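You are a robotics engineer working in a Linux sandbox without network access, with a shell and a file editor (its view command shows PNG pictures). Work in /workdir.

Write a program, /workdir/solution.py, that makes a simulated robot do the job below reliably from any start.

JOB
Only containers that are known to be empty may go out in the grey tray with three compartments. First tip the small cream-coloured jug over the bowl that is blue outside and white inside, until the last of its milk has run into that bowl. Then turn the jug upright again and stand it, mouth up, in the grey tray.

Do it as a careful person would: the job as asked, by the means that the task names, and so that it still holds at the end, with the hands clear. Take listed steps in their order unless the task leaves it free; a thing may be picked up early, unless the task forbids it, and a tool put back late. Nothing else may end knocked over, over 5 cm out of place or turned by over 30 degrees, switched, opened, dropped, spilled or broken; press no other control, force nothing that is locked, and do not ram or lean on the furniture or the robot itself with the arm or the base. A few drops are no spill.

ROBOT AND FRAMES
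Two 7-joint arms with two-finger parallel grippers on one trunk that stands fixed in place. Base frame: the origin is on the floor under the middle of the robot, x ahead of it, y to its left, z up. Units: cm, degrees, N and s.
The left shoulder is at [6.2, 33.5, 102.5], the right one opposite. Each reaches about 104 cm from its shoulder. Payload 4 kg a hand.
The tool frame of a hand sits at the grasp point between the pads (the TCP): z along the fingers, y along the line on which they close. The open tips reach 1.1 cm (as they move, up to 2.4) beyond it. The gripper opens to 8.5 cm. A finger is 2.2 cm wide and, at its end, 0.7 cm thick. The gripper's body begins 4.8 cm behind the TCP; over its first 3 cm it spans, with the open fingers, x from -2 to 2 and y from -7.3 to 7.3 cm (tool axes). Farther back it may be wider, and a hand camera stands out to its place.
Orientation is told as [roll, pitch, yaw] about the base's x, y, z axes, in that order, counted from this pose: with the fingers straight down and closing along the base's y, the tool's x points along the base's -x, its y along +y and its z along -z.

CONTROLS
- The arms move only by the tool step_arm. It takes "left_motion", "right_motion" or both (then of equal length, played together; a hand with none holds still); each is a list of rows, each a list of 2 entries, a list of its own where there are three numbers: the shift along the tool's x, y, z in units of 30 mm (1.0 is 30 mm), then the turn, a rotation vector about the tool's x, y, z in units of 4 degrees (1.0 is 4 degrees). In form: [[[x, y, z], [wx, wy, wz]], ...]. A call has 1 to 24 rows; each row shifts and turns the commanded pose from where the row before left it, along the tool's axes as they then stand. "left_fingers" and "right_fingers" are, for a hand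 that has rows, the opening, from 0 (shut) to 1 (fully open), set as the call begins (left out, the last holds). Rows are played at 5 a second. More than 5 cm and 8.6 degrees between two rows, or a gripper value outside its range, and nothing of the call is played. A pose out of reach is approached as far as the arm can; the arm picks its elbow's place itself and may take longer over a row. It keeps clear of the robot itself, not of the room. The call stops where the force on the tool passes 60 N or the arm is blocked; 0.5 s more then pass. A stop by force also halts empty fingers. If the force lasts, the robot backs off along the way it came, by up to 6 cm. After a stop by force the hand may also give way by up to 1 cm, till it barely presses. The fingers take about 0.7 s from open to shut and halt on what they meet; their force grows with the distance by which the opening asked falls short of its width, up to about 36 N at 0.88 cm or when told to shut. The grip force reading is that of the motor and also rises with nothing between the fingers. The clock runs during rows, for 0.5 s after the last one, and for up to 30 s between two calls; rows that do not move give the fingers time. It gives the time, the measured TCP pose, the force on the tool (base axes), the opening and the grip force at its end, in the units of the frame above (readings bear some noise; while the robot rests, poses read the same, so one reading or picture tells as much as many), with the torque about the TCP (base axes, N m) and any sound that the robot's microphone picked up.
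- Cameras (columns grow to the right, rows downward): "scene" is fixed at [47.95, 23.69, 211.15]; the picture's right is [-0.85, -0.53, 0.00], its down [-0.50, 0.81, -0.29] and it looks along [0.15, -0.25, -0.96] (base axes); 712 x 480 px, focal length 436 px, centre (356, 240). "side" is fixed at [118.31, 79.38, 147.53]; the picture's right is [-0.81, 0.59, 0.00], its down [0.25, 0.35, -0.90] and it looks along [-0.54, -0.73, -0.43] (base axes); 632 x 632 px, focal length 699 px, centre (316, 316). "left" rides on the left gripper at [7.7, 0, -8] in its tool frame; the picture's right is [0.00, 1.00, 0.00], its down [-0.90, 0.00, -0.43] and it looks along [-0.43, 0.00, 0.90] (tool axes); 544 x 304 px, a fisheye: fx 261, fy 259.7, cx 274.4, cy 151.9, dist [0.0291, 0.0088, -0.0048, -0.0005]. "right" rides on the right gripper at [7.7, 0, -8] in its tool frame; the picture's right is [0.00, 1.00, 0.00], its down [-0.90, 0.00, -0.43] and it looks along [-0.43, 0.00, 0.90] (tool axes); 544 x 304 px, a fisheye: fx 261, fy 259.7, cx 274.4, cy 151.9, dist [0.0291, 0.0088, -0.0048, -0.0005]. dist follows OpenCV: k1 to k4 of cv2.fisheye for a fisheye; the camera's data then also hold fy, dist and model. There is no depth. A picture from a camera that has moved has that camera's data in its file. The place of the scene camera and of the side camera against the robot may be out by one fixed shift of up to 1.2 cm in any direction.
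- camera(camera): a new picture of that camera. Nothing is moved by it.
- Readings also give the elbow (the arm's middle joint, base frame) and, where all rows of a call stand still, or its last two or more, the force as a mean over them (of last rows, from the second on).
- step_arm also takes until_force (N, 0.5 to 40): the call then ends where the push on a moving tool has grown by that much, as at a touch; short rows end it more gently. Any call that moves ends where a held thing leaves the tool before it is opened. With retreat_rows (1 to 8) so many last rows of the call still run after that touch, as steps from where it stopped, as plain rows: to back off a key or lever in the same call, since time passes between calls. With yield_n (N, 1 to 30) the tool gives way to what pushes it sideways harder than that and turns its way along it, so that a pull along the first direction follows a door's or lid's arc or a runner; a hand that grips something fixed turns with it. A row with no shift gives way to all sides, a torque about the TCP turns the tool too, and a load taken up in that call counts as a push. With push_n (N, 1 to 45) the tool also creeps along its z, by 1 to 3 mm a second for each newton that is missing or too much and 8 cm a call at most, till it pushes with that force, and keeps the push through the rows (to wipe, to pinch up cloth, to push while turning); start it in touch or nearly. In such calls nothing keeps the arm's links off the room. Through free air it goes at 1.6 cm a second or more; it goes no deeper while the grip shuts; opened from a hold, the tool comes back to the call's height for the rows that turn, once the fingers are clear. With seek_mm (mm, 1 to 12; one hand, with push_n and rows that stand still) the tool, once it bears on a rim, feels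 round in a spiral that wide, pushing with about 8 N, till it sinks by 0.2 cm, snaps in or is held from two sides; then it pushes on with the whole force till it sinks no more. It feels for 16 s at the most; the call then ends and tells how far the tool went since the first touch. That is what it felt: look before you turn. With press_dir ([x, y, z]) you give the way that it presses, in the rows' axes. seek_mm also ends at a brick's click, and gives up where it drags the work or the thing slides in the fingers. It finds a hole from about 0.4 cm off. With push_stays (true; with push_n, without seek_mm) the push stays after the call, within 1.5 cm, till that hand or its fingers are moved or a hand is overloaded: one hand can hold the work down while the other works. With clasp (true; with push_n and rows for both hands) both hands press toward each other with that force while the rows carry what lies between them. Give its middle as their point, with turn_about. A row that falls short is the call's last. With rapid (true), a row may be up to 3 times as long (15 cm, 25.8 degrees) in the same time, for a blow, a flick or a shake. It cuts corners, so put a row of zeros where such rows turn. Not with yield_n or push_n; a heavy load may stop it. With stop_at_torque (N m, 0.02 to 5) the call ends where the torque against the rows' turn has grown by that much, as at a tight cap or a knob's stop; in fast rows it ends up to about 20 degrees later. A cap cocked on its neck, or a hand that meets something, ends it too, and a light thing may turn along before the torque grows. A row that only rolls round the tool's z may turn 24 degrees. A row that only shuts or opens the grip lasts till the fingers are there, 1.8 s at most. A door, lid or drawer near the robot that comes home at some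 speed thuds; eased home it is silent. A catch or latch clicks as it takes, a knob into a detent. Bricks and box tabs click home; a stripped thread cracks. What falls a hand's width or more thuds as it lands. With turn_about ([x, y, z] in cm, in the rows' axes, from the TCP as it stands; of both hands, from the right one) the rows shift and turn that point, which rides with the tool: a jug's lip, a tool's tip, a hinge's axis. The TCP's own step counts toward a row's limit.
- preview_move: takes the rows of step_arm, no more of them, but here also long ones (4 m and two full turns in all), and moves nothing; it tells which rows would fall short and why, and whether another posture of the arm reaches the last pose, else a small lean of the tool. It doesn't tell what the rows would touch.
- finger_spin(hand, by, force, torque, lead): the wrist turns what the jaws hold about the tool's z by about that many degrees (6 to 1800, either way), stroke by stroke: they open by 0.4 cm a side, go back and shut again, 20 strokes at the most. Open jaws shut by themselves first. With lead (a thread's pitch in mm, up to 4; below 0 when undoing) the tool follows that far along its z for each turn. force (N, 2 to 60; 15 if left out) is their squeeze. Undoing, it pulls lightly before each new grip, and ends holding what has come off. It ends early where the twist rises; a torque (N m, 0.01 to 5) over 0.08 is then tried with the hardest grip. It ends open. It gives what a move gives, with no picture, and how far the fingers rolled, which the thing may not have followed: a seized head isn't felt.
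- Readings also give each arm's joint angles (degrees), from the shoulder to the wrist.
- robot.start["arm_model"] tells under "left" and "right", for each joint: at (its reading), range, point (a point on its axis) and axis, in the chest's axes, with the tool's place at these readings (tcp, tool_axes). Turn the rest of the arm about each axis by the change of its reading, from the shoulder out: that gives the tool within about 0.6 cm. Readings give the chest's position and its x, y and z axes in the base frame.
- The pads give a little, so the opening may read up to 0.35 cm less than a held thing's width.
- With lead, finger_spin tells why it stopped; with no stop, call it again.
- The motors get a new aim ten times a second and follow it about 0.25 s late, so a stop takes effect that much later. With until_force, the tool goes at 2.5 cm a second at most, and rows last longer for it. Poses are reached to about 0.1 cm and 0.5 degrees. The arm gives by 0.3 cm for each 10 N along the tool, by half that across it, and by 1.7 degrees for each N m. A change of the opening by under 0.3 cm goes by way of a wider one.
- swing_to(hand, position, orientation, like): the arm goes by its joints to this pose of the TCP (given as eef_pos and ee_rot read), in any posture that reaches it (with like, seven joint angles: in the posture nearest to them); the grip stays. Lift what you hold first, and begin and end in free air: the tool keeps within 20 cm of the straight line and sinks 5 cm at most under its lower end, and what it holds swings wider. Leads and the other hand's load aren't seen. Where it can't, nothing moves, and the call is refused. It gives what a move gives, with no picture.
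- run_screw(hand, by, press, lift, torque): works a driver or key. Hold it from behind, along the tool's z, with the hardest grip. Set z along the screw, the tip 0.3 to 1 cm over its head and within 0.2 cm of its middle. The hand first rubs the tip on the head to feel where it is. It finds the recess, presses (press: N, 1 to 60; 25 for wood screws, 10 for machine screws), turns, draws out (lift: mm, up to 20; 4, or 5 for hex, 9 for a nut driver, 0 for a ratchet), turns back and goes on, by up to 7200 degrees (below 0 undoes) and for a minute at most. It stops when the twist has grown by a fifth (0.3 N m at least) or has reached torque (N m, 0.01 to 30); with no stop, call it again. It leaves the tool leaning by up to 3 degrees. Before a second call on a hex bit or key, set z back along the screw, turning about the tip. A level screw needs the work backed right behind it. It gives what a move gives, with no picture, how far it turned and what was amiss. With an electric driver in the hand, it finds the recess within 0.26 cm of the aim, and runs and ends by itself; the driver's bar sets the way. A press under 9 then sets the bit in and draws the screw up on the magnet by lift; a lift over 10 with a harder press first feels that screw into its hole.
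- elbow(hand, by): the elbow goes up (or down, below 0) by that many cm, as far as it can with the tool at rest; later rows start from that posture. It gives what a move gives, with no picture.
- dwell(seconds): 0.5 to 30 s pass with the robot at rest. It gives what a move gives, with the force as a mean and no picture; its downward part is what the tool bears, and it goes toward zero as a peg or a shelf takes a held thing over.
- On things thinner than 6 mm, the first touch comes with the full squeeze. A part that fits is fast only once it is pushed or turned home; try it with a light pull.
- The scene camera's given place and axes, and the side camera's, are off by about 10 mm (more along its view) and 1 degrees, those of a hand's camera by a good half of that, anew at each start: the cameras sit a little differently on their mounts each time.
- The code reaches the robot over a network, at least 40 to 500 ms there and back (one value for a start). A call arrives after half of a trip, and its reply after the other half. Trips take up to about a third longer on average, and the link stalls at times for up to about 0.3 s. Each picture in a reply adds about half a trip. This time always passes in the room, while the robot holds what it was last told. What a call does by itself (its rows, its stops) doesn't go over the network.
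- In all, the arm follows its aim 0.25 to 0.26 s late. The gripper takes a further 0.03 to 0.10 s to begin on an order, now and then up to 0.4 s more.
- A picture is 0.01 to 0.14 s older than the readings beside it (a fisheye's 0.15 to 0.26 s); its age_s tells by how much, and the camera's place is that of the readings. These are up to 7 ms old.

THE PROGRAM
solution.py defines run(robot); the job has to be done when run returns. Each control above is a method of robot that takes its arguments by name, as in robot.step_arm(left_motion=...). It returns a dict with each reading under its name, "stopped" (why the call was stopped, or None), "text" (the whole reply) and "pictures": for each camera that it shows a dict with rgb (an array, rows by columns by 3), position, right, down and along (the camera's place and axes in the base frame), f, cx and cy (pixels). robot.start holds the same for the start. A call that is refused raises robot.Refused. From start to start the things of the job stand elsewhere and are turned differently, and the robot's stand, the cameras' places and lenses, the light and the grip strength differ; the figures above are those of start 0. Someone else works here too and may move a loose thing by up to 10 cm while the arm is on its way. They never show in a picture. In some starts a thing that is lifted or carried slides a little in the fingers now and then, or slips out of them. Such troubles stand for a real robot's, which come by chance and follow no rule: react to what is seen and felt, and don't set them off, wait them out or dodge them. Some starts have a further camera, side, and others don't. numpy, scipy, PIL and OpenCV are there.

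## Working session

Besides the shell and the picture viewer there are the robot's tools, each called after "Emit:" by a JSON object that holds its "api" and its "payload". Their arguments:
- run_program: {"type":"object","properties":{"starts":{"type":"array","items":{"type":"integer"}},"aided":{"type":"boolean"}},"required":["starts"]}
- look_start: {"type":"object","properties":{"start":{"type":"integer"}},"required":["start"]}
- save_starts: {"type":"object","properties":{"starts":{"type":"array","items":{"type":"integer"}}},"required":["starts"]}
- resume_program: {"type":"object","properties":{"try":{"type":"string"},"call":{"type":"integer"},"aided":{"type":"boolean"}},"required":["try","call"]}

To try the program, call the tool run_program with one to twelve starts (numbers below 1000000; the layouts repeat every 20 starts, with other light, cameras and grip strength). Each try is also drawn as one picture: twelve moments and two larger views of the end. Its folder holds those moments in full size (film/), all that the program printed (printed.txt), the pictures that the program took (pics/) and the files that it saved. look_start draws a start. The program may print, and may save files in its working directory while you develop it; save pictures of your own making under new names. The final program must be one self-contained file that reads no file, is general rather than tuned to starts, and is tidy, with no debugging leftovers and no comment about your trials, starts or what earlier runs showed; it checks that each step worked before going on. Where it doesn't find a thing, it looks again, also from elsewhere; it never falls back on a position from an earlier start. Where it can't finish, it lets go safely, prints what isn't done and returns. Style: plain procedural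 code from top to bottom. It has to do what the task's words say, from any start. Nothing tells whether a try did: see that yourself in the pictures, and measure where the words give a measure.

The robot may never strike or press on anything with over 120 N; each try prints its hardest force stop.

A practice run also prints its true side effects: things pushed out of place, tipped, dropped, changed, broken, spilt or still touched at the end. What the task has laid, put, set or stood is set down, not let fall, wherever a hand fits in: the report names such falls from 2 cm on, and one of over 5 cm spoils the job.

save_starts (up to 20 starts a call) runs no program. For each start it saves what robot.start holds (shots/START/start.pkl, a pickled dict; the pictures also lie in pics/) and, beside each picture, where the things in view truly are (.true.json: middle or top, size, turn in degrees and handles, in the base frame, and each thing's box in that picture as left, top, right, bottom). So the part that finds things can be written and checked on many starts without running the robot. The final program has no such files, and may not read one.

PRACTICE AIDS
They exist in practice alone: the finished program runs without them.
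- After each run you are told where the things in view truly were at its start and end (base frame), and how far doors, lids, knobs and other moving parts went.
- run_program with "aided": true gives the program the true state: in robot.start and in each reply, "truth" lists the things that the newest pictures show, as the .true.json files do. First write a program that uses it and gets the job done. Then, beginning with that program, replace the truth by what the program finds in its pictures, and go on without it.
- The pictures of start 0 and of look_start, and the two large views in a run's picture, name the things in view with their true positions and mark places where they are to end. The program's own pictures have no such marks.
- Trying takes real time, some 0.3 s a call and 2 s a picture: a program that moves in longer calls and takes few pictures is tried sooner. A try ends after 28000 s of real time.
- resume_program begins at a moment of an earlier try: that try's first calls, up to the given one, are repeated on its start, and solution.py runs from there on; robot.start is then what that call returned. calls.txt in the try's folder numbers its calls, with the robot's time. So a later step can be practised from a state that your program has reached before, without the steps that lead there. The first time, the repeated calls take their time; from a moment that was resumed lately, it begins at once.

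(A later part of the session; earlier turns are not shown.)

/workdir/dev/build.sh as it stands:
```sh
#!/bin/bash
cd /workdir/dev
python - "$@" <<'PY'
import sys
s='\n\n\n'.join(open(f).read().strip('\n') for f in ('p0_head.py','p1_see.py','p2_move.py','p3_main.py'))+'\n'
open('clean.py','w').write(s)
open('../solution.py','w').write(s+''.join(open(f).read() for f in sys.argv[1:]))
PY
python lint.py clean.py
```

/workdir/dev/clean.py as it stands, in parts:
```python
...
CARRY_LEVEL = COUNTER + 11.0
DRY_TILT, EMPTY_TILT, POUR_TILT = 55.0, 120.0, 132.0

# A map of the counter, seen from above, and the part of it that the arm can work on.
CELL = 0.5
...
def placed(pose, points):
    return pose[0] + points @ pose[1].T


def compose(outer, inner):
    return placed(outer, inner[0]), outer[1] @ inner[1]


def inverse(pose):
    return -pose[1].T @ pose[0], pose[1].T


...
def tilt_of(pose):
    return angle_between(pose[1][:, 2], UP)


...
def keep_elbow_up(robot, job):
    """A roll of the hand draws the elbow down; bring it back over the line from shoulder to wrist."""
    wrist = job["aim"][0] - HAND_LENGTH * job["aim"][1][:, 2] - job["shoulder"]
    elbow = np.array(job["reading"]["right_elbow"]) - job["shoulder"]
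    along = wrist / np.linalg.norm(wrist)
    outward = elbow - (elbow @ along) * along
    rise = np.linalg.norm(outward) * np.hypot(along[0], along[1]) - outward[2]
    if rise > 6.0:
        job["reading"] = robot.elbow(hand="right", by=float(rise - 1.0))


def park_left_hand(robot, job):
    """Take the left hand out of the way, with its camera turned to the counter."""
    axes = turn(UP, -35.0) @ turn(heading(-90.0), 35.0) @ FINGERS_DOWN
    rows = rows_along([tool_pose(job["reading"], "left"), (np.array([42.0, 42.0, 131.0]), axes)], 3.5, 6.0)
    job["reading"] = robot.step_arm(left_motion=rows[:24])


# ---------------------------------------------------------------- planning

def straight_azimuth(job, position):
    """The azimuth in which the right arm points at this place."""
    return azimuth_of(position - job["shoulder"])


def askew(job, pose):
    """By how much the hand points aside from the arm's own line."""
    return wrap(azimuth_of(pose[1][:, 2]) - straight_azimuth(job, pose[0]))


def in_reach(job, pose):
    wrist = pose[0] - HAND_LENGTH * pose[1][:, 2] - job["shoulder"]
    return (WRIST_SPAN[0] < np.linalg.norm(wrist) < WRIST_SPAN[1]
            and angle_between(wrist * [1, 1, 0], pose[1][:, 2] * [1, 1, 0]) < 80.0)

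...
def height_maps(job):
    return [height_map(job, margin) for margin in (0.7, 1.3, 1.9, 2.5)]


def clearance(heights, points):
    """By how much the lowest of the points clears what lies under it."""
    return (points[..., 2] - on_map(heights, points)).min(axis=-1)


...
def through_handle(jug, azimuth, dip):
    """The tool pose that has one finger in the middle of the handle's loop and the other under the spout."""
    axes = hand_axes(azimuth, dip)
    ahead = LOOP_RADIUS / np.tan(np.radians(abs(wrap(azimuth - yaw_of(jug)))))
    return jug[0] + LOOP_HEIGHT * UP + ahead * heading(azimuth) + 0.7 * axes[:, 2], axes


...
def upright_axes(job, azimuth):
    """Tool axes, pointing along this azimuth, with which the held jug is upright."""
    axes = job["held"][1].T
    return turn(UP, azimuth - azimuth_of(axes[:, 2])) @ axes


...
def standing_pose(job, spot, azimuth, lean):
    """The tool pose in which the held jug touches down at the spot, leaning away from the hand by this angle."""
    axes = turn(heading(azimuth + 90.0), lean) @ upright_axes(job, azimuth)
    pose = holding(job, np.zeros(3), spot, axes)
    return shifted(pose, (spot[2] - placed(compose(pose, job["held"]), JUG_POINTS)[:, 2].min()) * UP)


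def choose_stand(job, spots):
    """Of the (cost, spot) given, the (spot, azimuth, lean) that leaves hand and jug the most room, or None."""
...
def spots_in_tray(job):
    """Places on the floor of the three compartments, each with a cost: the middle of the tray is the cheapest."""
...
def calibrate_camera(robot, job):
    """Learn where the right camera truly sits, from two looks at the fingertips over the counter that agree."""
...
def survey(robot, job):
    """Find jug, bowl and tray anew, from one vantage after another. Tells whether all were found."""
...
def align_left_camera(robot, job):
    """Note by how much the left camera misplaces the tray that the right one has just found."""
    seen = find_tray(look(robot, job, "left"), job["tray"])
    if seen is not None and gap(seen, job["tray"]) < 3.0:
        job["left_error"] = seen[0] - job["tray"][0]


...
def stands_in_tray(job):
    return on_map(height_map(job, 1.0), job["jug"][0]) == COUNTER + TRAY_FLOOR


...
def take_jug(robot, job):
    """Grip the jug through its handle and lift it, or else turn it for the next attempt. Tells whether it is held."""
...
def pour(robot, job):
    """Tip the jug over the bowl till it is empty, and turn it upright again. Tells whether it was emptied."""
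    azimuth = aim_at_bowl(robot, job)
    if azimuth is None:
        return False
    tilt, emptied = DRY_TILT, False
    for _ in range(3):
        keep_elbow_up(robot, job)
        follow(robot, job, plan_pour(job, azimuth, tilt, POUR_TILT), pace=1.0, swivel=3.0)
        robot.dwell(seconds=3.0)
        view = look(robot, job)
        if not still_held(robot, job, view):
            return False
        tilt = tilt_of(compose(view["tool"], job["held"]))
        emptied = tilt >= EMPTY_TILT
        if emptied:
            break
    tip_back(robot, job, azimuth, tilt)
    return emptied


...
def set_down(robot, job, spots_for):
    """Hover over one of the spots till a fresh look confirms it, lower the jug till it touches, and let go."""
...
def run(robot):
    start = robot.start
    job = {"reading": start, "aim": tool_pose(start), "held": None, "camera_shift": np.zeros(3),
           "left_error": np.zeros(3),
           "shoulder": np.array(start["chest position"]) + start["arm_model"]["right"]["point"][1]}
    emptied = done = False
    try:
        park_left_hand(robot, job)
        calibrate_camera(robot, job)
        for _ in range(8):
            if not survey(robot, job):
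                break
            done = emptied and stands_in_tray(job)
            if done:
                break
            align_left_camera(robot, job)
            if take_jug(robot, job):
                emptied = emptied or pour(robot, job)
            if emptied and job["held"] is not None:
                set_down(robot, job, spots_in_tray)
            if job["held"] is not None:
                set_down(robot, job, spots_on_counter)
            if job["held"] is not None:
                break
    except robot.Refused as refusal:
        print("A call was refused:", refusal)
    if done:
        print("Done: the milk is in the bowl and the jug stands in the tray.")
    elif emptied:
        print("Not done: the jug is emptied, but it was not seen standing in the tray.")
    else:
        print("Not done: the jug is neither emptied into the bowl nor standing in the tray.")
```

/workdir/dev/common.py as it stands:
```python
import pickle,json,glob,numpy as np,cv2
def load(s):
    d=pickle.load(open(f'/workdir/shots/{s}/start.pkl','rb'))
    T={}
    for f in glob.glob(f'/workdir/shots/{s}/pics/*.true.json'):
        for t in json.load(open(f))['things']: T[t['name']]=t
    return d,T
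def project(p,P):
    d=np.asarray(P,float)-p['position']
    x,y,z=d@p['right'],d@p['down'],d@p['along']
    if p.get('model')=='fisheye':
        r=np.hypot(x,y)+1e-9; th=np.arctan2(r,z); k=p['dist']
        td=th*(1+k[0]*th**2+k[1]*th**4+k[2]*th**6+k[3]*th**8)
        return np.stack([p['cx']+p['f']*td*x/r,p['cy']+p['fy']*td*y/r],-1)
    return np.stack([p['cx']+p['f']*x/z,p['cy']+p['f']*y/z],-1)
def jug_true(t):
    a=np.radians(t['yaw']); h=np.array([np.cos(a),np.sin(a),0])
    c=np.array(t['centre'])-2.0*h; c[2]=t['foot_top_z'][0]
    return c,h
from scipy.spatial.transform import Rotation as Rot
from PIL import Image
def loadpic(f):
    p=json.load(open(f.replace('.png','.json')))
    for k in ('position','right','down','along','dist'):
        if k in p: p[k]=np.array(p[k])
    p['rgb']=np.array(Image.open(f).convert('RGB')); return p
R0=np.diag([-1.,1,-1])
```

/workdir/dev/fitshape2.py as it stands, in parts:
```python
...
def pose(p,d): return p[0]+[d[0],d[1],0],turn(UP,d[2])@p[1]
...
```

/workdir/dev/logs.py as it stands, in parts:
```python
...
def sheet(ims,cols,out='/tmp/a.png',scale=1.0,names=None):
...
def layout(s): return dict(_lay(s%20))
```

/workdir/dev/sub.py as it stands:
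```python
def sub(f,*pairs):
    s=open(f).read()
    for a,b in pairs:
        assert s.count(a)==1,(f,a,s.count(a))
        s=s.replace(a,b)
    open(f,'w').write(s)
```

View /tmp/b.png

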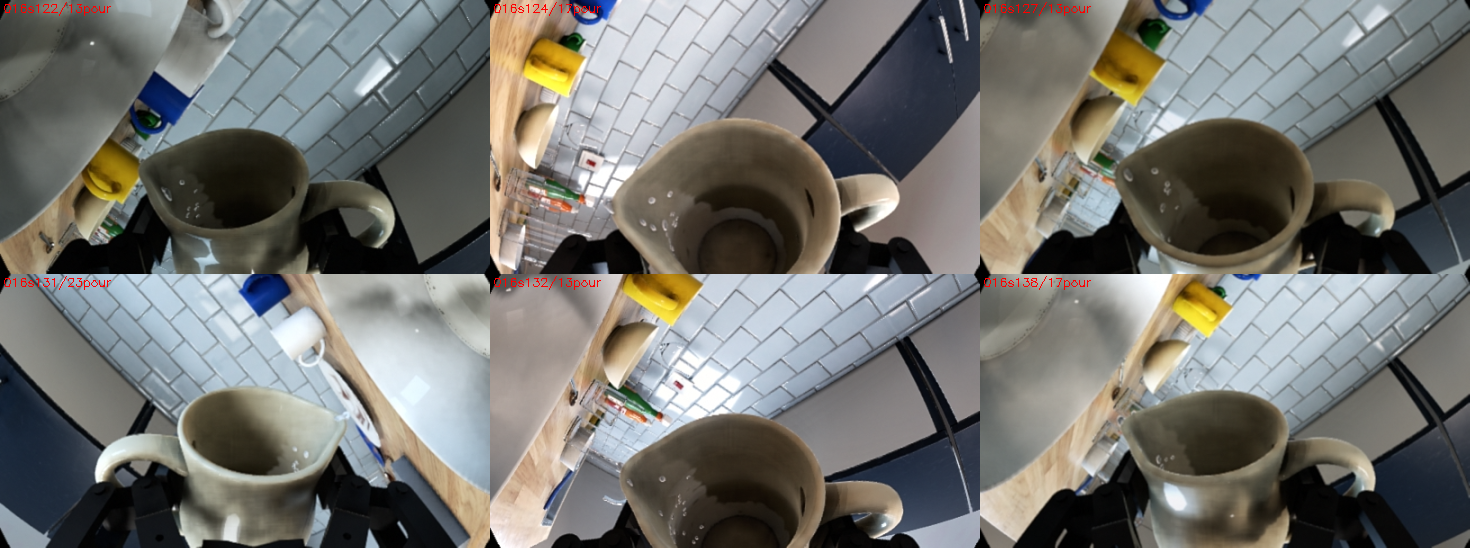

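```bash
cd /workdir/runs; cat 016_start132/calls.txt | sed -n 35,62p | cut -c1-160; grep -n weight 016_*/notes.txt; ls /workdir/shots | head -3; python - <<'E'
import json,glob
f=sorted(glob.glob('/workdir/shots/*/pics/*scene*.true.json'))[0]
d=json.load(open(f))
d=d if isinstance(d,list) else d.get('things',d)
for t in d:
    if 'jug' in t['name'] or 'bowl' in t['name']: print(t)
E
ls /workdir/runs | sed 's/_.*//' | uniq -c; head -40 /workdir/dev/exp5.py
```

```text
35 91.1 s step_arm
36 95.9 s step_arm
37 97.2 s dwell
38 97.5 s camera
39 103.5 s step_arm
40 105.9 s step_arm
41 107.3 s dwell
42 107.7 s camera
43 114.5 s step_arm
44 116.1 s step_arm
45 119.9 s dwell
46 121.2 s dwell
47 121.5 s camera
48 128.0 s step_arm
49 134.7 s step_arm
50 137.9 s step_arm
51 142.3 s elbow
52 144.7 s step_arm
53 146.0 s dwell
54 146.3 s camera
55 148.4 s dwell
56 148.8 s camera
57 156.8 s step_arm
58 160.0 s step_arm
59 161.3 s dwell
60 161.6 s camera
61 171.9 s step_arm
62 174.0 s step_arm
016_start122/notes.txt:46:  weight [1.0, 0.0, -3.1]
016_start124/notes.txt:63:  weight [-0.1, -0.5, -2.1]
016_start127/notes.txt:46:  weight [0.3, -0.4, -2.2]
016_start131/notes.txt:85:  weight [-0.5, 0.2, -3.2]
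016_start132/notes.txt:46:  weight [0.1, 0.3, -1.7]
016_start138/notes.txt:63:  weight [1.1, -0.1, -2.2]
0
1
10
{'name': 'milk jug', 'centre': [88.9, -5.3, 96.0], 'size': [11.5, 7.5, 10.0], 'yaw': 93.0, 'tilt': 0, 'foot_top_z': [91.0, 101.0], 'handles': [[88.7, 0.0, 97.4]], 'box': [290, 176, 320, 216]}
{'name': 'clean cereal bowl', 'centre': [74.2, -37.0, 94.4], 'size': [15.0, 14.8, 6.8], 'yaw': -28.0, 'tilt': 0, 'foot_top_z': [91.0, 97.8], 'box': [380, 113, 431, 161]}
      1 002
      4 003
      1 004
      6 005
      1 006
      4 007
      4 008
      2 009
      6 010
      4 011
      6 012
      6 013
      8 014
     12 015
      6 016
def view_pose(job,jug,az):
    return jug[0]-13*heading(az)+21*UP,hand_axes(az,32.)
def run(robot):
    import sys,io,contextlib
    buf=io.StringIO()
    try:
        with contextlib.redirect_stdout(buf): run2(robot)
    finally:
        open('notes.txt','w').write(buf.getvalue()); pickle.dump(LOG,open('log.pkl','wb'))
def run2(robot):
    st=robot.start
    job={'reading':st,'aim':tool_pose(st),'shoulder':np.array(st['chest position'])+st['arm_model']['right']['point'][1]}
    park_left_hand(robot,job)
    swing(robot,job,(np.array([53.,-12,130]),hand_axes(0.,47.))); note(job,'over')
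    job.update(true_things(st))
    def see(cam,tag):
        T=snap(robot,job,cam,tag)
        for k in T:
            if k in job and (k!='jug' or 'held' not in job) and gap(job[k],T[k])>1.5: print('MOVED',k,tag,np.round(T[k][0]-job[k][0],1),round(wrap(yaw_of(T[k])-yaw_of(job[k]))))
        job.update(T); return T
    for c in ('right','scene','left'): see(c,'survey')
    for attempt in range(8):
        g=plan_grip(job,height_maps(job),job['jug'])
        az=azimuth_of(g[1][1][:,2]) if g[0]<40 else straight_azimuth(job,job['jug'][0])
        ok=swing(robot,job,view_pose(job,job['jug'],az)); note(job,'view')
        see('right','view')
        if tilt_of(job['jug'])>10: print('fallen'); return
        g=plan_grip(job,height_maps(job),job['jug']); angle=None
        if g[0]>40:
            _,g,angle=plan_twist(job,height_maps(job),job['jug'])
            if g is None: print('no twist'); return
        else: g=g[1]
        print('grasp dip',round(tilt_of(g)-90),'off',round(wrap(azimuth_of(g[1][:,2])-yaw_of(job['jug']))),'askew',round(askew(job,g)),angle)
        follow(robot,job,[shifted(g,-7*g[1][:,2])]); note(job,'pre')
        old=job['jug']; see('right','pre')
        if gap(old,job['jug'])>0.5:
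            follow(robot,job,[view_pose(job,old,az)]); continue
        follow(robot,job,[g],pace=1.0); note(job,'in')
        see('right','in')
        w=set_fingers(robot,job,0.0)
```

```bash
cd /workdir; cat > solution.py <<'E'
import cv2, numpy as np
def run(robot):
    ims=[]
    def snap(tag):
        p=robot.camera(camera='right'); im=np.ascontiguousarray(p['pictures']['right']['rgb'][100:,100:440,::-1])
        im=cv2.resize(im,None,fx=1.4,fy=1.4); cv2.putText(im,tag,(4,16),0,0.6,(0,0,255),1); ims.append(im)
    t=0
    snap('0')
    for s in (1,2,3,6,15,30):
        robot.dwell(seconds=s); t+=s; snap(str(t))
    robot.step_arm(right_motion=[[[0,0,0],[0,0,-1]]]*3); robot.dwell(seconds=5); snap('more')
    robot.dwell(seconds=20); snap('more20')
    cv2.imwrite('sheet.png',np.vstack([np.hstack(ims[i:i+3]) for i in (0,3,6)]))
E
```

```text
(no output)
```

Emit:
{"api": "resume_program", "payload": {"try": "016_start132", "call": 44, "aided": true}}

```text
start 132: the program ran to its end; ended at 206 s after 18 calls; force stops 0; side effects: milk jug tipped; milk jug is still touched; picture: runs/017_start132/film.png
truly, at the start (base frame, cm): milk jug middle [91.4, -11.4, 96.0], turned -79.0 degrees; clean cereal bowl middle [80.1, -46.7, 94.4], turned 19.0 degrees; cutlery tray middle [80.0, 20.0, 93.2], turned -90.0 degrees
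truly, at the end (base frame, cm): milk jug middle [80.3, -47.3, 110.3], turned 77.0 degrees; clean cereal bowl middle [80.1, -46.7, 94.4], turned 20.0 degrees; cutlery tray middle [80.0, 20.0, 93.2], turned -90.0 degrees; used mug middle [107.0, -58.0, 95.7], turned 160.0 degrees; used mug middle [108.0, -33.0, 95.7], turned 110.0 degrees; used mug middle [115.0, -46.0, 95.7], turned -140.0 degrees; used teaspoon middle [96.5, -76.0, 91.7], turned -82.0 degrees; used cereal bowl middle [110.0, -76.0, 94.4], turned -90.0 degrees
truly, parts that move: cutlery drawer slides from 0 (shut) to 420 (open) mm: 0 at the start, 0 to 0 on the way, 0 at the end; bowl drawer slides from 0 (shut) to 420 (open) mm: 0 at the start, 0 to 0 on the way, 0 at the end; left folding tine row turns from 0 (shut) to 68 (open) degrees: 0 at the start, 0 to 0 on the way, 0 at the end; left rack release button slides from 0 (shut) to 3 (open) mm: -0 at the start, -0 to -0 on the way, -0 at the end
```

View /workdir/runs/017_start132/sheet.png

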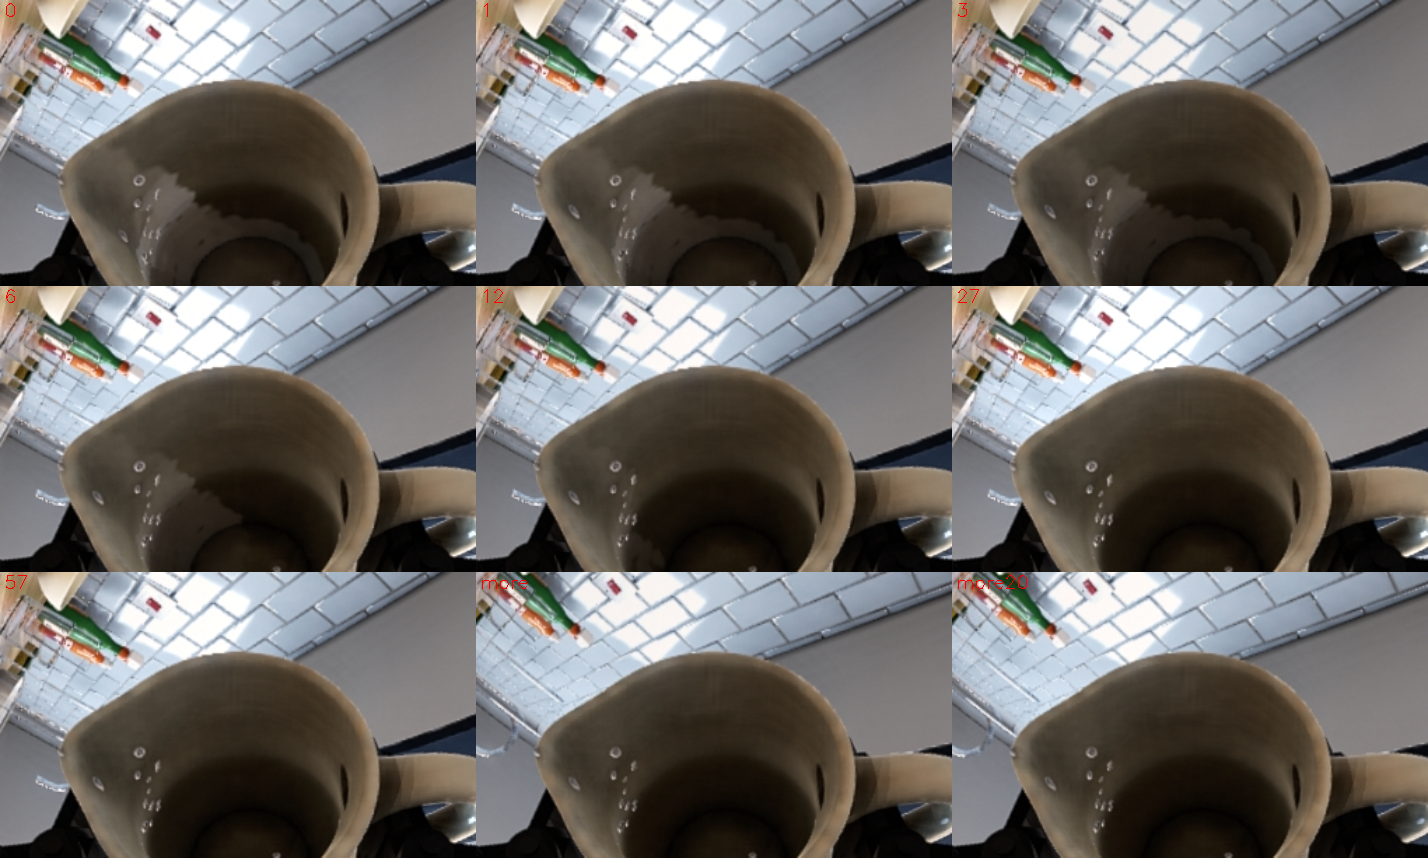

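```bash
cd /workdir; cat > solution.py <<'E'
def run(robot):
    for by in (30,30,7,60,200):
        try:
            r=robot.elbow(hand='right',by=by); print(by,r['right_elbow'],r['stopped'],r['right_eef_pos'])
        except robot.Refused as e: print(by,'REFUSED',e)
E
cd dev; cat logs.py; grep -h MOVED ../runs/*/notes.txt | wc -l; for f in $(grep -l MOVED ../runs/*/notes.txt); do echo $f $(grep -c FORCED $f) $(grep -c shuffle_jug $f) $(grep MOVED $f | tr '\n' ' '); done
```

```text
import pickle,glob,cv2,numpy as np
def entries(runs='*',tags=None,cam=None):
    for f in sorted(sum((glob.glob(f'/workdir/runs/{r}_start*/log.pkl') for r in runs.split(',')),[])):
        L=pickle.load(open(f,'rb')); touched=False
        for i,l in enumerate(L):
            touched=touched or (i>0 and L[i-1]['tag']=='close_in' and l['tag']!='close_in')
            if not l['things']:
                l['things']=layout(int(f.split('_start')[1].split('/')[0]))
                if touched: del l['things']['jug']
            if (tags is None or l['tag'] in tags.split(',')) and (cam is None or l['cam']==cam):
                l['pic']['rgb']=cv2.imdecode(l['pic']['rgb'],1); l['name']=f.split('/')[-2].replace('_start','s')+'/%d'%i+l['tag']; l['run']=f.split('/')[-2]; yield l
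def sheet(ims,cols,out='/tmp/a.png',scale=1.0,names=None):
    ims=[cv2.resize(np.ascontiguousarray(i),None,fx=scale,fy=scale,interpolation=cv2.INTER_AREA if scale<1 else cv2.INTER_CUBIC) for i in ims]
    if names:
        for i,n in zip(ims,names): cv2.putText(i,n,(3,12),0,0.4,(255,0,0),1)
    h=max(i.shape[0] for i in ims); w=max(i.shape[1] for i in ims)
    W=np.zeros((h*((len(ims)+cols-1)//cols),w*cols,3),np.uint8)
    for k,i in enumerate(ims): W[k//cols*h:k//cols*h+i.shape[0],k%cols*w:k%cols*w+i.shape[1]]=i if i.ndim==3 else i[...,None]
    cv2.imwrite(out,W[...,::-1])

import json,functools
@functools.lru_cache(None)
def _lay(s):
    T={}
    for f in glob.glob(f'/workdir/shots/{s}/pics/*.true.json'):
        for t in json.load(open(f))['things']: T[t['name']]=t
    out={}
    for k,n in (('jug','milk jug'),('bowl','clean cereal bowl'),('tray','cutlery tray')):
        a=np.radians(T[n]['yaw']); R=np.array([[np.cos(a),-np.sin(a),0],[np.sin(a),np.cos(a),0],[0,0,1]])
        out[k]=(np.array(T[n]['centre'][:2]+[91.])-(2*R[:,0] if k=='jug' else 0),R)
    return out
def layout(s): return dict(_lay(s%20))
19
../runs/012_start24/notes.txt 1 2 MOVED jug [-4.9 -4.9 0. ] -30
../runs/012_start25/notes.txt 1 14 MOVED jug [0.1 7.1 0. ] -30
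../runs/012_start30/notes.txt 1 16 MOVED jug [0.2 7. 0. ] 29
../runs/012_start39/notes.txt 1 2 MOVED jug [-5.1 4.9 0. ] 29
../runs/013_start44/notes.txt 1 2 MOVED jug [-0. -7.2 0. ] 30
../runs/013_start45/notes.txt 1 2 MOVED jug [-5. 5.1 0. ] 31
../runs/013_start46/notes.txt 1 2 MOVED jug [ 6.8 -0.1 0. ] -30
../runs/013_start50/notes.txt 1 4 MOVED jug [ 0.3 -7. 0. ] 29
../runs/013_start59/notes.txt 1 2 MOVED jug [-0.2 -6.9 0. ] 30
../runs/014_start48/notes.txt 1 2 MOVED jug [-7.1 -0.2 0. ] 30
../runs/014_start51/notes.txt 1 2 MOVED jug [-0.2 -6.9 0. ] 29
../runs/014_start54/notes.txt 1 2 MOVED jug [7.1 0. 0. ] -30
../runs/014_start57/notes.txt 1 2 MOVED jug [7. 0. 0.] -30
../runs/014_start58/notes.txt 1 4 MOVED jug [-0. 6.7 0. ] 31
../runs/014_start64/notes.txt 1 2 MOVED jug [-6.8 0. 0. ] -29
../runs/014_start65/notes.txt 1 4 MOVED jug [7. 0. 0.] -29
../runs/016_start124/notes.txt 1 2 MOVED jug [-5. -5. 0.] 30
../runs/016_start131/notes.txt 1 4 MOVED jug [ 0.1 -7.1 0. ] -31
../runs/016_start138/notes.txt 1 2 MOVED jug [-0. 7.2 0. ] -30
```

Emit:
{"api": "resume_program", "payload": {"try": "016_start132", "call": 50, "aided": true}}

```text
start 132: the program ran to its end; ended at 141 s after 5 calls; force stops 0; side effects: milk jug is still touched; picture: runs/018_start132/film.png
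truly, at the start (base frame, cm): milk jug middle [91.4, -11.4, 96.0], turned -79.0 degrees; clean cereal bowl middle [80.1, -46.7, 94.4], turned 19.0 degrees; cutlery tray middle [80.0, 20.0, 93.2], turned -90.0 degrees
truly, at the end (base frame, cm): milk jug middle [78.2, 26.1, 107.0], turned -76.0 degrees; clean cereal bowl middle [80.1, -46.7, 94.4], turned 20.0 degrees; cutlery tray middle [80.0, 20.0, 93.2], turned -90.0 degrees; used spoon middle [97.5, 21.0, 91.9], turned -93.0 degrees; used fork middle [103.5, 20.0, 92.1], turned -86.0 degrees; serving spoon middle [103.5, 39.0, 92.1], turned -2.0 degrees; used saucer middle [105.0, 52.5, 92.0], turned -90.0 degrees; dish cloth middle [85.1, 67.9, 91.1]
truly, parts that move: cutlery drawer slides from 0 (shut) to 420 (open) mm: 0 at the start, 0 to 0 on the way, 0 at the end
30 [26.64, -2.67, 122.96] None [78.12, 27.97, 108.93]
30 [28.15, -4.2, 123.67] None [78.13, 27.97, 108.89]
7 [28.03, -4.32, 123.74] None [78.11, 27.98, 108.86]
60 REFUSED 60 is not a number from -40 to 40
200 REFUSED 200 is not a number from -40 to 40
```

```bash
cd /workdir/dev; cat t_mid.py; python - <<'E'
import pickle,glob,numpy as np
import clean as c
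from logs import layout
for f in sorted(glob.glob('/workdir/runs/01[56]_start*/log.pkl')):
    L=pickle.load(open(f,'rb')); s=int(f.split('_start')[1].split('/')[0])
    l=[l for l in L if l['tag']=='set_down'][-1]
    job=dict(l['job'],held=l['held'],shoulder=np.array([6.2,-33.5,102.5])); job['tray']=layout(s)['tray']
    maps=c.height_maps(job)
    def room(st):
        if st is None: return None
        spot,az,lean=st; pose=c.standing_pose(job,*st); jug=c.compose(pose,job['held']); dip=c.tilt_of((None,c.upright_axes(job,0.)))-90
        hands=[pose,c.through_handle((spot,jug[1]),az,max(dip,22.))]
        hands,jg=np.vstack([c.placed(h,c.OPEN_HAND) for h in hands]),c.placed(jug,c.JUG_POINTS)
        r=sum(c.clearance(h,hands)>0.5 and c.clearance(h,jg)>-0.1 for h in maps)
        w=np.linalg.norm(pose[0]-31*pose[1][:,2]-job['shoulder'])
        return 'at %s off %d lean %d room %d wrist %.0f'%(np.round(c.placed(c.inverse(job['tray']),spot)[:2],0),round(az-c.straight_azimuth(job,spot)),lean,r,w)
    sp=c.spots_in_tray(job)
    print(s,np.round(job['tray'][0][:2]),'side',int(np.sign(job['held'][1][1,0])),'|',room(c.choose_stand(job,sp)),'|',room(c.choose_stand(job,sp[25:50])))
E
```

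```text
import time,sys
from common import load
exec(open('clean.py').read()+open('stub_see.py').read())
np.set_printoptions(precision=1,suppress=True,linewidth=200)
for s in range(20):
    job=true_things({'truth':list(load(s)[1].values())}); job['shoulder']=np.array([6.27,-33.47,102.48])
    maps=height_maps(job); c,g=plan_grip(job,maps,job['jug'])
    if c>40: job['jug']=turned(job['jug'],plan_twist(job,maps,job['jug'])[2]); c,g=plan_grip(job,maps,job['jug'])
    out=[]
    for pitch in (0,15):
        job['held']=compose((np.zeros(3),turn(np.array([0,1.,0]),-pitch)),compose(inverse(g),job['jug']))
        S=spots_in_tray(job)
        for spots in (S,S[25:50]):
            st=choose_stand(job,spots)
            if st is None: out.append(None); continue
            p=standing_pose(job,*st); J=placed(compose(p,job['held']),JUG_POINTS); H=placed(p,OPEN_HAND)
            out.append('%s off%3.0f lean%2.0f room %d w%.0f'%(np.round(st[0]-job['tray'][0])[:2].astype(int),askew(job,p),st[2],sum(clearance(h,J)>-0.1 and clearance(h,H)>0.5 for h in maps),np.linalg.norm(backed_off(p,31)[0]-job['shoulder'])))
    print(s,job['tray'][0][:2],out)
100 [80. 30.] side -1 | at [16.  2.] off -10 lean 1 room 4 wrist 62 | at [ 2. -4.] off 30 lean 0 room 2 wrist 69
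101 [80. 25.] side 1 | at [-1.  2.] off -10 lean 3 room 4 wrist 69 | at [-1.  2.] off -10 lean 3 room 4 wrist 69
103 [80. 20.] side 1 | at [-1.  4.] off -20 lean 0 room 4 wrist 67 | at [-1.  4.] off -20 lean 0 room 4 wrist 67
105 [81. 26.] side 1 | at [-15.  -4.] off -10 lean 0 room 4 wrist 61 | at [ 1. -2.] off -10 lean 10 room 4 wrist 69
106 [76. 28.] side -1 | at [ 0. -2.] off -20 lean 2 room 4 wrist 69 | at [ 0. -2.] off -20 lean 2 room 4 wrist 69
108 [80. 30.] side 1 | at [15.  4.] off -10 lean 0 room 4 wrist 63 | at [ 2. -4.] off 30 lean 0 room 3 wrist 69
109 [80. 25.] side -1 | at [0. 2.] off -20 lean 10 room 4 wrist 69 | at [0. 2.] off -20 lean 10 room 4 wrist 69
110 [85. 30.] side -1 | at [17.  4.] off -20 lean 0 room 4 wrist 68 | None
113 [85. 25.] side 1 | at [15.  4.] off -10 lean 0 room 4 wrist 64 | at [ 2. -4.] off 30 lean 0 room 2 wrist 69
115 [85. 25.] side 1 | at [15.  2.] off 0 lean 2 room 4 wrist 64 | at [ 2. -2.] off 20 lean 0 room 1 wrist 69
116 [79. 33.] side -1 | at [-17.  -4.] off -20 lean 5 room 4 wrist 66 | at [2. 0.] off 0 lean 5 room 1 wrist 70
117 [80. 30.] side 1 | at [15.  2.] off -10 lean 0 room 4 wrist 62 | at [ 2. -2.] off 20 lean 0 room 2 wrist 69
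122 [73.  8.] side 1 | at [ 1. -4.] off -10 lean 10 room 4 wrist 53 | at [ 1. -4.] off -10 lean 10 room 4 wrist 53
124 [80. 30.] side 1 | at [ 1. -2.] off 0 lean 0 room 4 wrist 68 | at [ 1. -2.] off 0 lean 0 room 4 wrist 68
127 [80. 20.] side 1 | at [-1.  4.] off -20 lean 5 room 4 wrist 68 | at [-1.  4.] off -20 lean 5 room 4 wrist 68
131 [80. 25.] side -1 | at [16.  4.] off -20 lean 10 room 4 wrist 62 | at [0. 4.] off -20 lean 10 room 3 wrist 70
132 [80. 20.] side 1 | at [0. 4.] off -20 lean 10 room 4 wrist 67 | at [0. 4.] off -20 lean 10 room 4 wrist 67
138 [80. 30.] side 1 | at [15.  4.] off -10 lean 10 room 4 wrist 62 | at [ 2. -2.] off 30 lean 5 room 3 wrist 69
```

```bash
cd /workdir/dev; python - <<'E'
from sub import sub
sub('p0_head.py',
("DRY_TILT, EMPTY_TILT, POUR_TILT = 55.0, 120.0, 132.0\n","DRY_TILT, EMPTY_TILT, POUR_TILT = 55.0, 120.0, 132.0\nDRAIN_SECONDS = 10.0\n"))
sub('p2_move.py',
("by=float(rise - 1.0))","by=float(min(rise - 1.0, 40.0)))"))
sub('p3_main.py',
("robot.dwell(seconds=3.0)","robot.dwell(seconds=DRAIN_SECONDS)"),
('''    emptied = done = False
    try:
        park_left_hand(robot, job)
        calibrate_camera(robot, job)
        for _ in range(8):
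            if not survey(robot, job):
                break
            done = emptied and stands_in_tray(job)
            if done:
                break
            align_left_camera(robot, job)
            if take_jug(robot, job):
                emptied = emptied or pour(robot, job)
            if emptied and job["held"] is not None:
                set_down(robot, job, spots_in_tray)
            if job["held"] is not None:
                set_down(robot, job, spots_on_counter)
            if job["held"] is not None:
                break
    except robot.Refused as refusal:
        print("A call was refused:", refusal)
''','''    park_left_hand(robot, job)
    calibrate_camera(robot, job)
    emptied = done = False
    for _ in range(8):
        if not survey(robot, job):
            break
        done = emptied and stands_in_tray(job)
        if done:
            break
        align_left_camera(robot, job)
        try:
            if take_jug(robot, job):
                emptied = emptied or pour(robot, job)
            if emptied and job["held"] is not None:
                set_down(robot, job, spots_in_tray)
        except robot.Refused as refusal:
            print("A call was refused:", refusal)
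        if job["held"] is not None:
            set_down(robot, job, spots_on_counter)
        if job["held"] is not None:
            print("There is no safe place to put the jug down.")
            break
'''))
E
bash build.sh; cp clean.py clean_v17.py; tail -42 ../solution.py; md5sum ../solution.py
```

```text
undefined: [] unused: []
long lines: [] lines 999
        keep_elbow_up(robot, job)
        follow(robot, job, [hover], pace=1.5)
        if not still_held(robot, job, look(robot, job)):
            return
        if looks_left and not tray_stays(robot, job, in_full_view=False):
            follow(robot, job, [aloft(job, job["aim"]), aside], pace=2.5)
            looks_left = 0 if tray_stays(robot, job, in_full_view=True) else looks_left - 1


def run(robot):
    start = robot.start
    job = {"reading": start, "aim": tool_pose(start), "held": None, "camera_shift": np.zeros(3),
           "left_error": np.zeros(3),
           "shoulder": np.array(start["chest position"]) + start["arm_model"]["right"]["point"][1]}
    park_left_hand(robot, job)
    calibrate_camera(robot, job)
    emptied = done = False
    for _ in range(8):
        if not survey(robot, job):
            break
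        done = emptied and stands_in_tray(job)
        if done:
            break
        align_left_camera(robot, job)
        try:
            if take_jug(robot, job):
                emptied = emptied or pour(robot, job)
            if emptied and job["held"] is not None:
                set_down(robot, job, spots_in_tray)
        except robot.Refused as refusal:
            print("A call was refused:", refusal)
        if job["held"] is not None:
            set_down(robot, job, spots_on_counter)
        if job["held"] is not None:
            print("There is no safe place to put the jug down.")
            break
    if done:
        print("Done: the milk is in the bowl and the jug stands in the tray.")
    elif emptied:
        print("Not done: the jug is emptied, but it was not seen standing in the tray.")
    else:
        print("Not done: the jug is neither emptied into the bowl nor standing in the tray.")
7115fc5f41bf58b167bbf091857cb4bf  ../solution.py
```

Emit:
{"api": "run_program", "payload": {"starts": [202,204,207,211,212,214,218,219,200,210]}}

```text
start 202: the program ran to its end; ended at 142 s after 54 calls; force stops 0; side effects: none; picture: runs/019_start202/film.png
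truly, at the start (base frame, cm): milk jug middle [93.4, -9.6, 96.0], turned -87.0 degrees; clean cereal bowl middle [91.7, -27.9, 94.4], turned -92.0 degrees; cutlery tray middle [73.4, 7.6, 93.0], turned 91.0 degrees
truly, at the end (base frame, cm): milk jug middle [74.3, 6.7, 96.3], turned -60.0 degrees; clean cereal bowl middle [91.7, -27.9, 94.4], turned -92.0 degrees; cutlery tray middle [73.4, 7.6, 93.0], turned 91.0 degrees
truly, parts that move: cutlery drawer slides from 0 (shut) to 420 (open) mm: 0 at the start, 0 to 0 on the way, 0 at the end; bowl drawer slides from 0 (shut) to 420 (open) mm: 0 at the start, 0 to 0 on the way, 0 at the end
Done: the milk is in the bowl and the jug stands in the tray.

start 204: the program ran to its end; ended at 151 s after 55 calls; force stops 0; side effects: none; picture: runs/019_start204/film.png
truly, at the start (base frame, cm): milk jug middle [89.0, -4.1, 96.0], turned -38.0 degrees; clean cereal bowl middle [72.4, -31.6, 94.4], turned -138.0 degrees; cutlery tray middle [80.0, 30.0, 93.2], turned -90.0 degrees
truly, at the end (base frame, cm): milk jug middle [84.6, 13.4, 96.3], turned -76.0 degrees; clean cereal bowl middle [72.4, -31.6, 94.4], turned -138.0 degrees; cutlery tray middle [80.0, 30.0, 93.2], turned -90.0 degrees
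truly, parts that move: cutlery drawer slides from 0 (shut) to 420 (open) mm: 0 at the start, 0 to 0 on the way, 0 at the end; bowl drawer slides from 0 (shut) to 420 (open) mm: 0 at the start, 0 to 0 on the way, 0 at the end; left rack release button slides from 0 (shut) to 3 (open) mm: -0 at the start, -0 to -0 on the way, -0 at the end; left folding tine row turns from 0 (shut) to 68 (open) degrees: 0 at the start, 0 to 0 on the way, 0 at the end
Done: the milk is in the bowl and the jug stands in the tray.

start 207: the program ran to its end; ended at 157 s after 55 calls; force stops 0; side effects: none; picture: runs/019_start207/film.png
truly, at the start (base frame, cm): milk jug middle [93.4, -14.3, 96.0], turned -87.0 degrees; clean cereal bowl middle [86.5, -43.9, 94.4], turned -49.0 degrees; cutlery tray middle [80.0, 20.0, 93.2], turned -90.0 degrees
truly, at the end (base frame, cm): milk jug middle [83.4, 18.6, 96.5], turned -67.0 degrees; clean cereal bowl middle [86.5, -43.9, 94.4], turned -49.0 degrees; cutlery tray middle [80.0, 20.0, 93.2], turned -90.0 degrees
truly, parts that move: cutlery drawer slides from 0 (shut) to 420 (open) mm: 0 at the start, 0 to 0 on the way, 0 at the end; bowl drawer slides from 0 (shut) to 420 (open) mm: 0 at the start, 0 to 0 on the way, 0 at the end; top kitchen unit drawer slides from 0 (shut) to 573 (open) mm: 0 at the start, 0 to 0 on the way, 0 at the end
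Done: the milk is in the bowl and the jug stands in the tray.

start 211: the program ran to its end; ended at 196 s after 76 calls; force stops 0; side effects: none; picture: runs/019_start211/film.png
truly, at the start (base frame, cm): milk jug middle [72.6, -11.0, 96.0], turned -155.0 degrees; clean cereal bowl middle [68.8, -40.0, 94.4], turned -89.0 degrees; cutlery tray middle [80.0, 25.0, 93.2], turned -90.0 degrees
truly, at the end (base frame, cm): milk jug middle [84.0, 10.2, 96.4], turned 106.0 degrees; clean cereal bowl middle [68.8, -40.0, 94.4], turned -89.0 degrees; cutlery tray middle [80.0, 25.0, 93.2], turned -90.0 degrees
truly, parts that move: cutlery drawer slides from 0 (shut) to 420 (open) mm: 0 at the start, 0 to 0 on the way, 0 at the end; left rack release button slides from 0 (shut) to 3 (open) mm: -0 at the start, -0 to -0 on the way, -0 at the end; left folding tine row turns from 0 (shut) to 68 (open) degrees: 0 at the start, 0 to 0 on the way, 0 at the end; bowl drawer slides from 0 (shut) to 420 (open) mm: 0 at the start, 0 to 0 on the way, 0 at the end
Done: the milk is in the bowl and the jug stands in the tray.

start 212: the program ran to its end; ended at 138 s after 55 calls; force stops 0; side effects: none; picture: runs/019_start212/film.png
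truly, at the start (base frame, cm): milk jug middle [91.4, -11.4, 96.0], turned -79.0 degrees; clean cereal bowl middle [80.1, -46.7, 94.4], turned 19.0 degrees; cutlery tray middle [80.0, 20.0, 93.2], turned -90.0 degrees
truly, at the end (base frame, cm): milk jug middle [83.6, 18.6, 96.5], turned -67.0 degrees; clean cereal bowl middle [80.1, -46.7, 94.4], turned 19.0 degrees; cutlery tray middle [80.0, 20.0, 93.2], turned -90.0 degrees
truly, parts that move: cutlery drawer slides from 0 (shut) to 420 (open) mm: 0 at the start, 0 to 0 on the way, 0 at the end; bowl drawer slides from 0 (shut) to 420 (open) mm: 0 at the start, 0 to 0 on the way, 0 at the end; left folding tine row turns from 0 (shut) to 68 (open) degrees: 0 at the start, 0 to 0 on the way, 0 at the end; top kitchen unit drawer slides from 0 (shut) to 573 (open) mm: 0 at the start, 0 to 0 on the way, 0 at the end
Done: the milk is in the bowl and the jug stands in the tray.

start 214: the program ran to its end; ended at 146 s after 56 calls; force stops 0; side effects: none; picture: runs/019_start214/film.png
truly, at the start (base frame, cm): milk jug middle [74.8, -25.0, 96.0], turned -108.0 degrees; clean cereal bowl middle [76.3, -52.6, 94.4], turned 112.0 degrees; cutlery tray middle [80.0, 20.0, 93.2], turned -90.0 degrees
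truly, at the end (base frame, cm): milk jug middle [83.1, 19.1, 96.5], turned -68.0 degrees; clean cereal bowl middle [76.3, -52.6, 94.4], turned 112.0 degrees; cutlery tray middle [80.0, 20.0, 93.2], turned -90.0 degrees
truly, parts that move: left rack release button slides from 0 (shut) to 3 (open) mm: -0 at the start, -0 to -0 on the way, -0 at the end; cutlery drawer slides from 0 (shut) to 420 (open) mm: 0 at the start, 0 to 0 on the way, 0 at the end; left folding tine row turns from 0 (shut) to 68 (open) degrees: 0 at the start, 0 to 0 on the way, 0 at the end; top kitchen unit drawer slides from 0 (shut) to 573 (open) mm: 0 at the start, 0 to 0 on the way, 0 at the end
Done: the milk is in the bowl and the jug stands in the tray.

start 218: the program ran to its end; ended at 195 s after 76 calls; force stops 0; side effects: none; picture: runs/019_start218/film.png
truly, at the start (base frame, cm): milk jug middle [78.0, -20.3, 96.0], turned -11.0 degrees; clean cereal bowl middle [70.8, -39.4, 94.4], turned 106.0 degrees; cutlery tray middle [80.0, 30.0, 93.2], turned -90.0 degrees
truly, at the end (base frame, cm): milk jug middle [84.8, 13.1, 96.3], turned -82.0 degrees; clean cereal bowl middle [70.8, -39.4, 94.4], turned 106.0 degrees; cutlery tray middle [80.0, 30.0, 93.2], turned -90.0 degrees
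truly, parts that move: left rack release button slides from 0 (shut) to 3 (open) mm: -0 at the start, -0 to -0 on the way, -0 at the end; left folding tine row turns from 0 (shut) to 68 (open) degrees: 0 at the start, 0 to 0 on the way, 0 at the end; cutlery drawer slides from 0 (shut) to 420 (open) mm: 0 at the start, 0 to 0 on the way, 0 at the end; bowl drawer slides from 0 (shut) to 420 (open) mm: 0 at the start, 0 to 0 on the way, 0 at the end
Done: the milk is in the bowl and the jug stands in the tray.

start 219: the program ran to its end; ended at 158 s after 55 calls; force stops 0; side effects: none; picture: runs/019_start219/film.png
truly, at the start (base frame, cm): milk jug middle [81.7, -12.4, 96.0], turned 110.0 degrees; clean cereal bowl middle [72.9, -47.3, 94.4], turned -73.0 degrees; cutlery tray middle [80.0, 20.0, 93.2], turned -90.0 degrees
truly, at the end (base frame, cm): milk jug middle [83.4, 21.0, 96.5], turned 101.0 degrees; clean cereal bowl middle [72.9, -47.3, 94.4], turned -73.0 degrees; cutlery tray middle [80.0, 20.0, 93.2], turned -90.0 degrees
truly, parts that move: cutlery drawer slides from 0 (shut) to 420 (open) mm: 0 at the start, 0 to 0 on the way, 0 at the end; left rack release button slides from 0 (shut) to 3 (open) mm: -0 at the start, -0 to -0 on the way, -0 at the end; bowl drawer slides from 0 (shut) to 420 (open) mm: 0 at the start, 0 to 0 on the way, 0 at the end; left folding tine row turns from 0 (shut) to 68 (open) degrees: 0 at the start, 0 to 0 on the way, 0 at the end; top kitchen unit drawer slides from 0 (shut) to 573 (open) mm: 0 at the start, 0 to 0 on the way, 0 at the end
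Done: the milk is in the bowl and the jug stands in the tray.

start 200: the program ran to its end; ended at 134 s after 54 calls; force stops 0; side effects: none; picture: runs/019_start200/film.png
truly, at the start (base frame, cm): milk jug middle [88.9, -5.3, 96.0], turned 93.0 degrees; clean cereal bowl middle [74.2, -37.0, 94.4], turned -28.0 degrees; cutlery tray middle [80.0, 30.0, 93.2], turned -90.0 degrees
truly, at the end (base frame, cm): milk jug middle [81.3, 15.4, 96.4], turned 108.0 degrees; clean cereal bowl middle [74.2, -37.0, 94.4], turned -28.0 degrees; cutlery tray middle [80.0, 30.0, 93.2], turned -90.0 degrees
truly, parts that move: cutlery drawer slides from 0 (shut) to 420 (open) mm: 0 at the start, 0 to 0 on the way, 0 at the end; bowl drawer slides from 0 (shut) to 420 (open) mm: 0 at the start, 0 to 0 on the way, 0 at the end; left rack release button slides from 0 (shut) to 3 (open) mm: -0 at the start, -0 to -0 on the way, -0 at the end; left folding tine row turns from 0 (shut) to 68 (open) degrees: 0 at the start, 0 to 0 on the way, 0 at the end
Done: the milk is in the bowl and the jug stands in the tray.

start 210: the program ran to its end; ended at 139 s after 55 calls; force stops 0; side effects: none; picture: runs/019_start210/film.png
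truly, at the start (base frame, cm): milk jug middle [78.1, -11.2, 96.0], turned 149.0 degrees; clean cereal bowl middle [92.9, -39.1, 94.4], turned -83.0 degrees; cutlery tray middle [85.0, 30.0, 93.2], turned -90.0 degrees
truly, at the end (base frame, cm): milk jug middle [86.9, 16.8, 96.4], turned 113.0 degrees; clean cereal bowl middle [92.9, -39.1, 94.4], turned -83.0 degrees; cutlery tray middle [85.0, 30.0, 93.2], turned -90.0 degrees
truly, parts that move: left rack release button slides from 0 (shut) to 3 (open) mm: -0 at the start, -0 to -0 on the way, -0 at the end; left folding tine row turns from 0 (shut) to 68 (open) degrees: 0 at the start, 0 to 0 on the way, 0 at the end; cutlery drawer slides from 0 (shut) to 420 (open) mm: 0 at the start, 0 to 0 on the way, 0 at the end; bowl drawer slides from 0 (shut) to 420 (open) mm: 0 at the start, 0 to 0 on the way, 0 at the end
Done: the milk is in the bowl and the jug stands in the tray.
```

```bash
cd /workdir/dev; ls ../runs/019_start202/pics | head -40; cat ../runs/019_start202/calls.txt | tr '\n' ';' | cut -c1-1400; cat > t_fin.py <<'E'
import sys,glob,cv2,numpy as np,json
from logs import sheet
run=sys.argv[1]; P=[];E=[];N=[]
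for d in sorted(glob.glob(f'/workdir/runs/{run}_start*')):
    best=None
    for j in sorted(glob.glob(d+'/pics/*right.json')):
        c=json.load(open(j)); 
        if 'down' in c and (best is None or c['down'][2]>best[0]): best=(c['down'][2],j)
    P.append(cv2.imread(best[1].replace('.json','.png'))[...,::-1])
    E.append(cv2.imread(d+'/film.png')[600:800,:616,::-1][:, :]); N.append(d.split('/')[-1])
    f=cv2.imread(sorted(glob.glob(d+'/film/*.png'))[-1])[...,::-1]
    E[-1]=cv2.imread(d+'/film.png')[600:,640:,::-1][20:290]
sheet(P,3,names=N,scale=0.8,out='/tmp/b.png'); sheet(E,3,names=N,scale=0.8,out='/tmp/a.png')
E
python t_fin.py 019
```

```text
000_left.json
000_left.png
000_right.json
000_right.png
000_scene.json
000_scene.png
000_side.json
000_side.png
005_right.json
005_right.png
009_right.json
009_right.png
013_right.json
013_right.png
016_left.json
016_left.png
020_left.json
020_left.png
022_right.json
022_right.png
027_right.json
027_right.png
031_right.json
031_right.png
036_right.json
036_right.png
041_right.json
041_right.png
048_right.json
048_right.png
055_right.json
055_right.png
057_left.json
057_left.png
064_right.json
064_right.png
071_right.json
071_right.png
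1 4.4 s step_arm;2 14.6 s swing_to;3 15.9 s dwell;4 16.1 s camera;5 20.7 s swing_to;6 22.0 s dwell;7 22.2 s camera;8 30.1 s swing_to;9 31.4 s dwell;10 31.6 s camera;11 40.6 s dwell;12 40.9 s camera;13 48.1 s swing_to;14 49.4 s dwell;15 49.6 s camera;16 53.1 s dwell;17 53.4 s camera;18 58.2 s step_arm;19 59.4 s dwell;20 59.7 s camera;21 65.3 s step_arm;22 66.6 s dwell;23 66.8 s camera;24 68.6 s step_arm;25 71.1 s step_arm;26 72.4 s dwell;27 72.6 s camera;28 76.0 s step_arm;29 78.5 s step_arm;30 79.8 s dwell;31 80.0 s camera;32 86.6 s step_arm;33 88.0 s step_arm;34 98.7 s dwell;35 100.0 s dwell;36 100.3 s camera;37 105.7 s step_arm;38 112.0 s step_arm;39 113.7 s step_arm;40 115.0 s dwell;41 115.2 s camera;42 116.9 s dwell;43 117.2 s camera;44 121.1 s step_arm;45 126.3 s step_arm;46 128.6 s step_arm;47 129.9 s dwell;48 130.2 s camera;49 131.8 s step_arm;50 134.3 s step_arm;51 136.1 s step_arm;52 140.0 s swing_to;53 141.3 s dwell;54 141.5 s camera;
```

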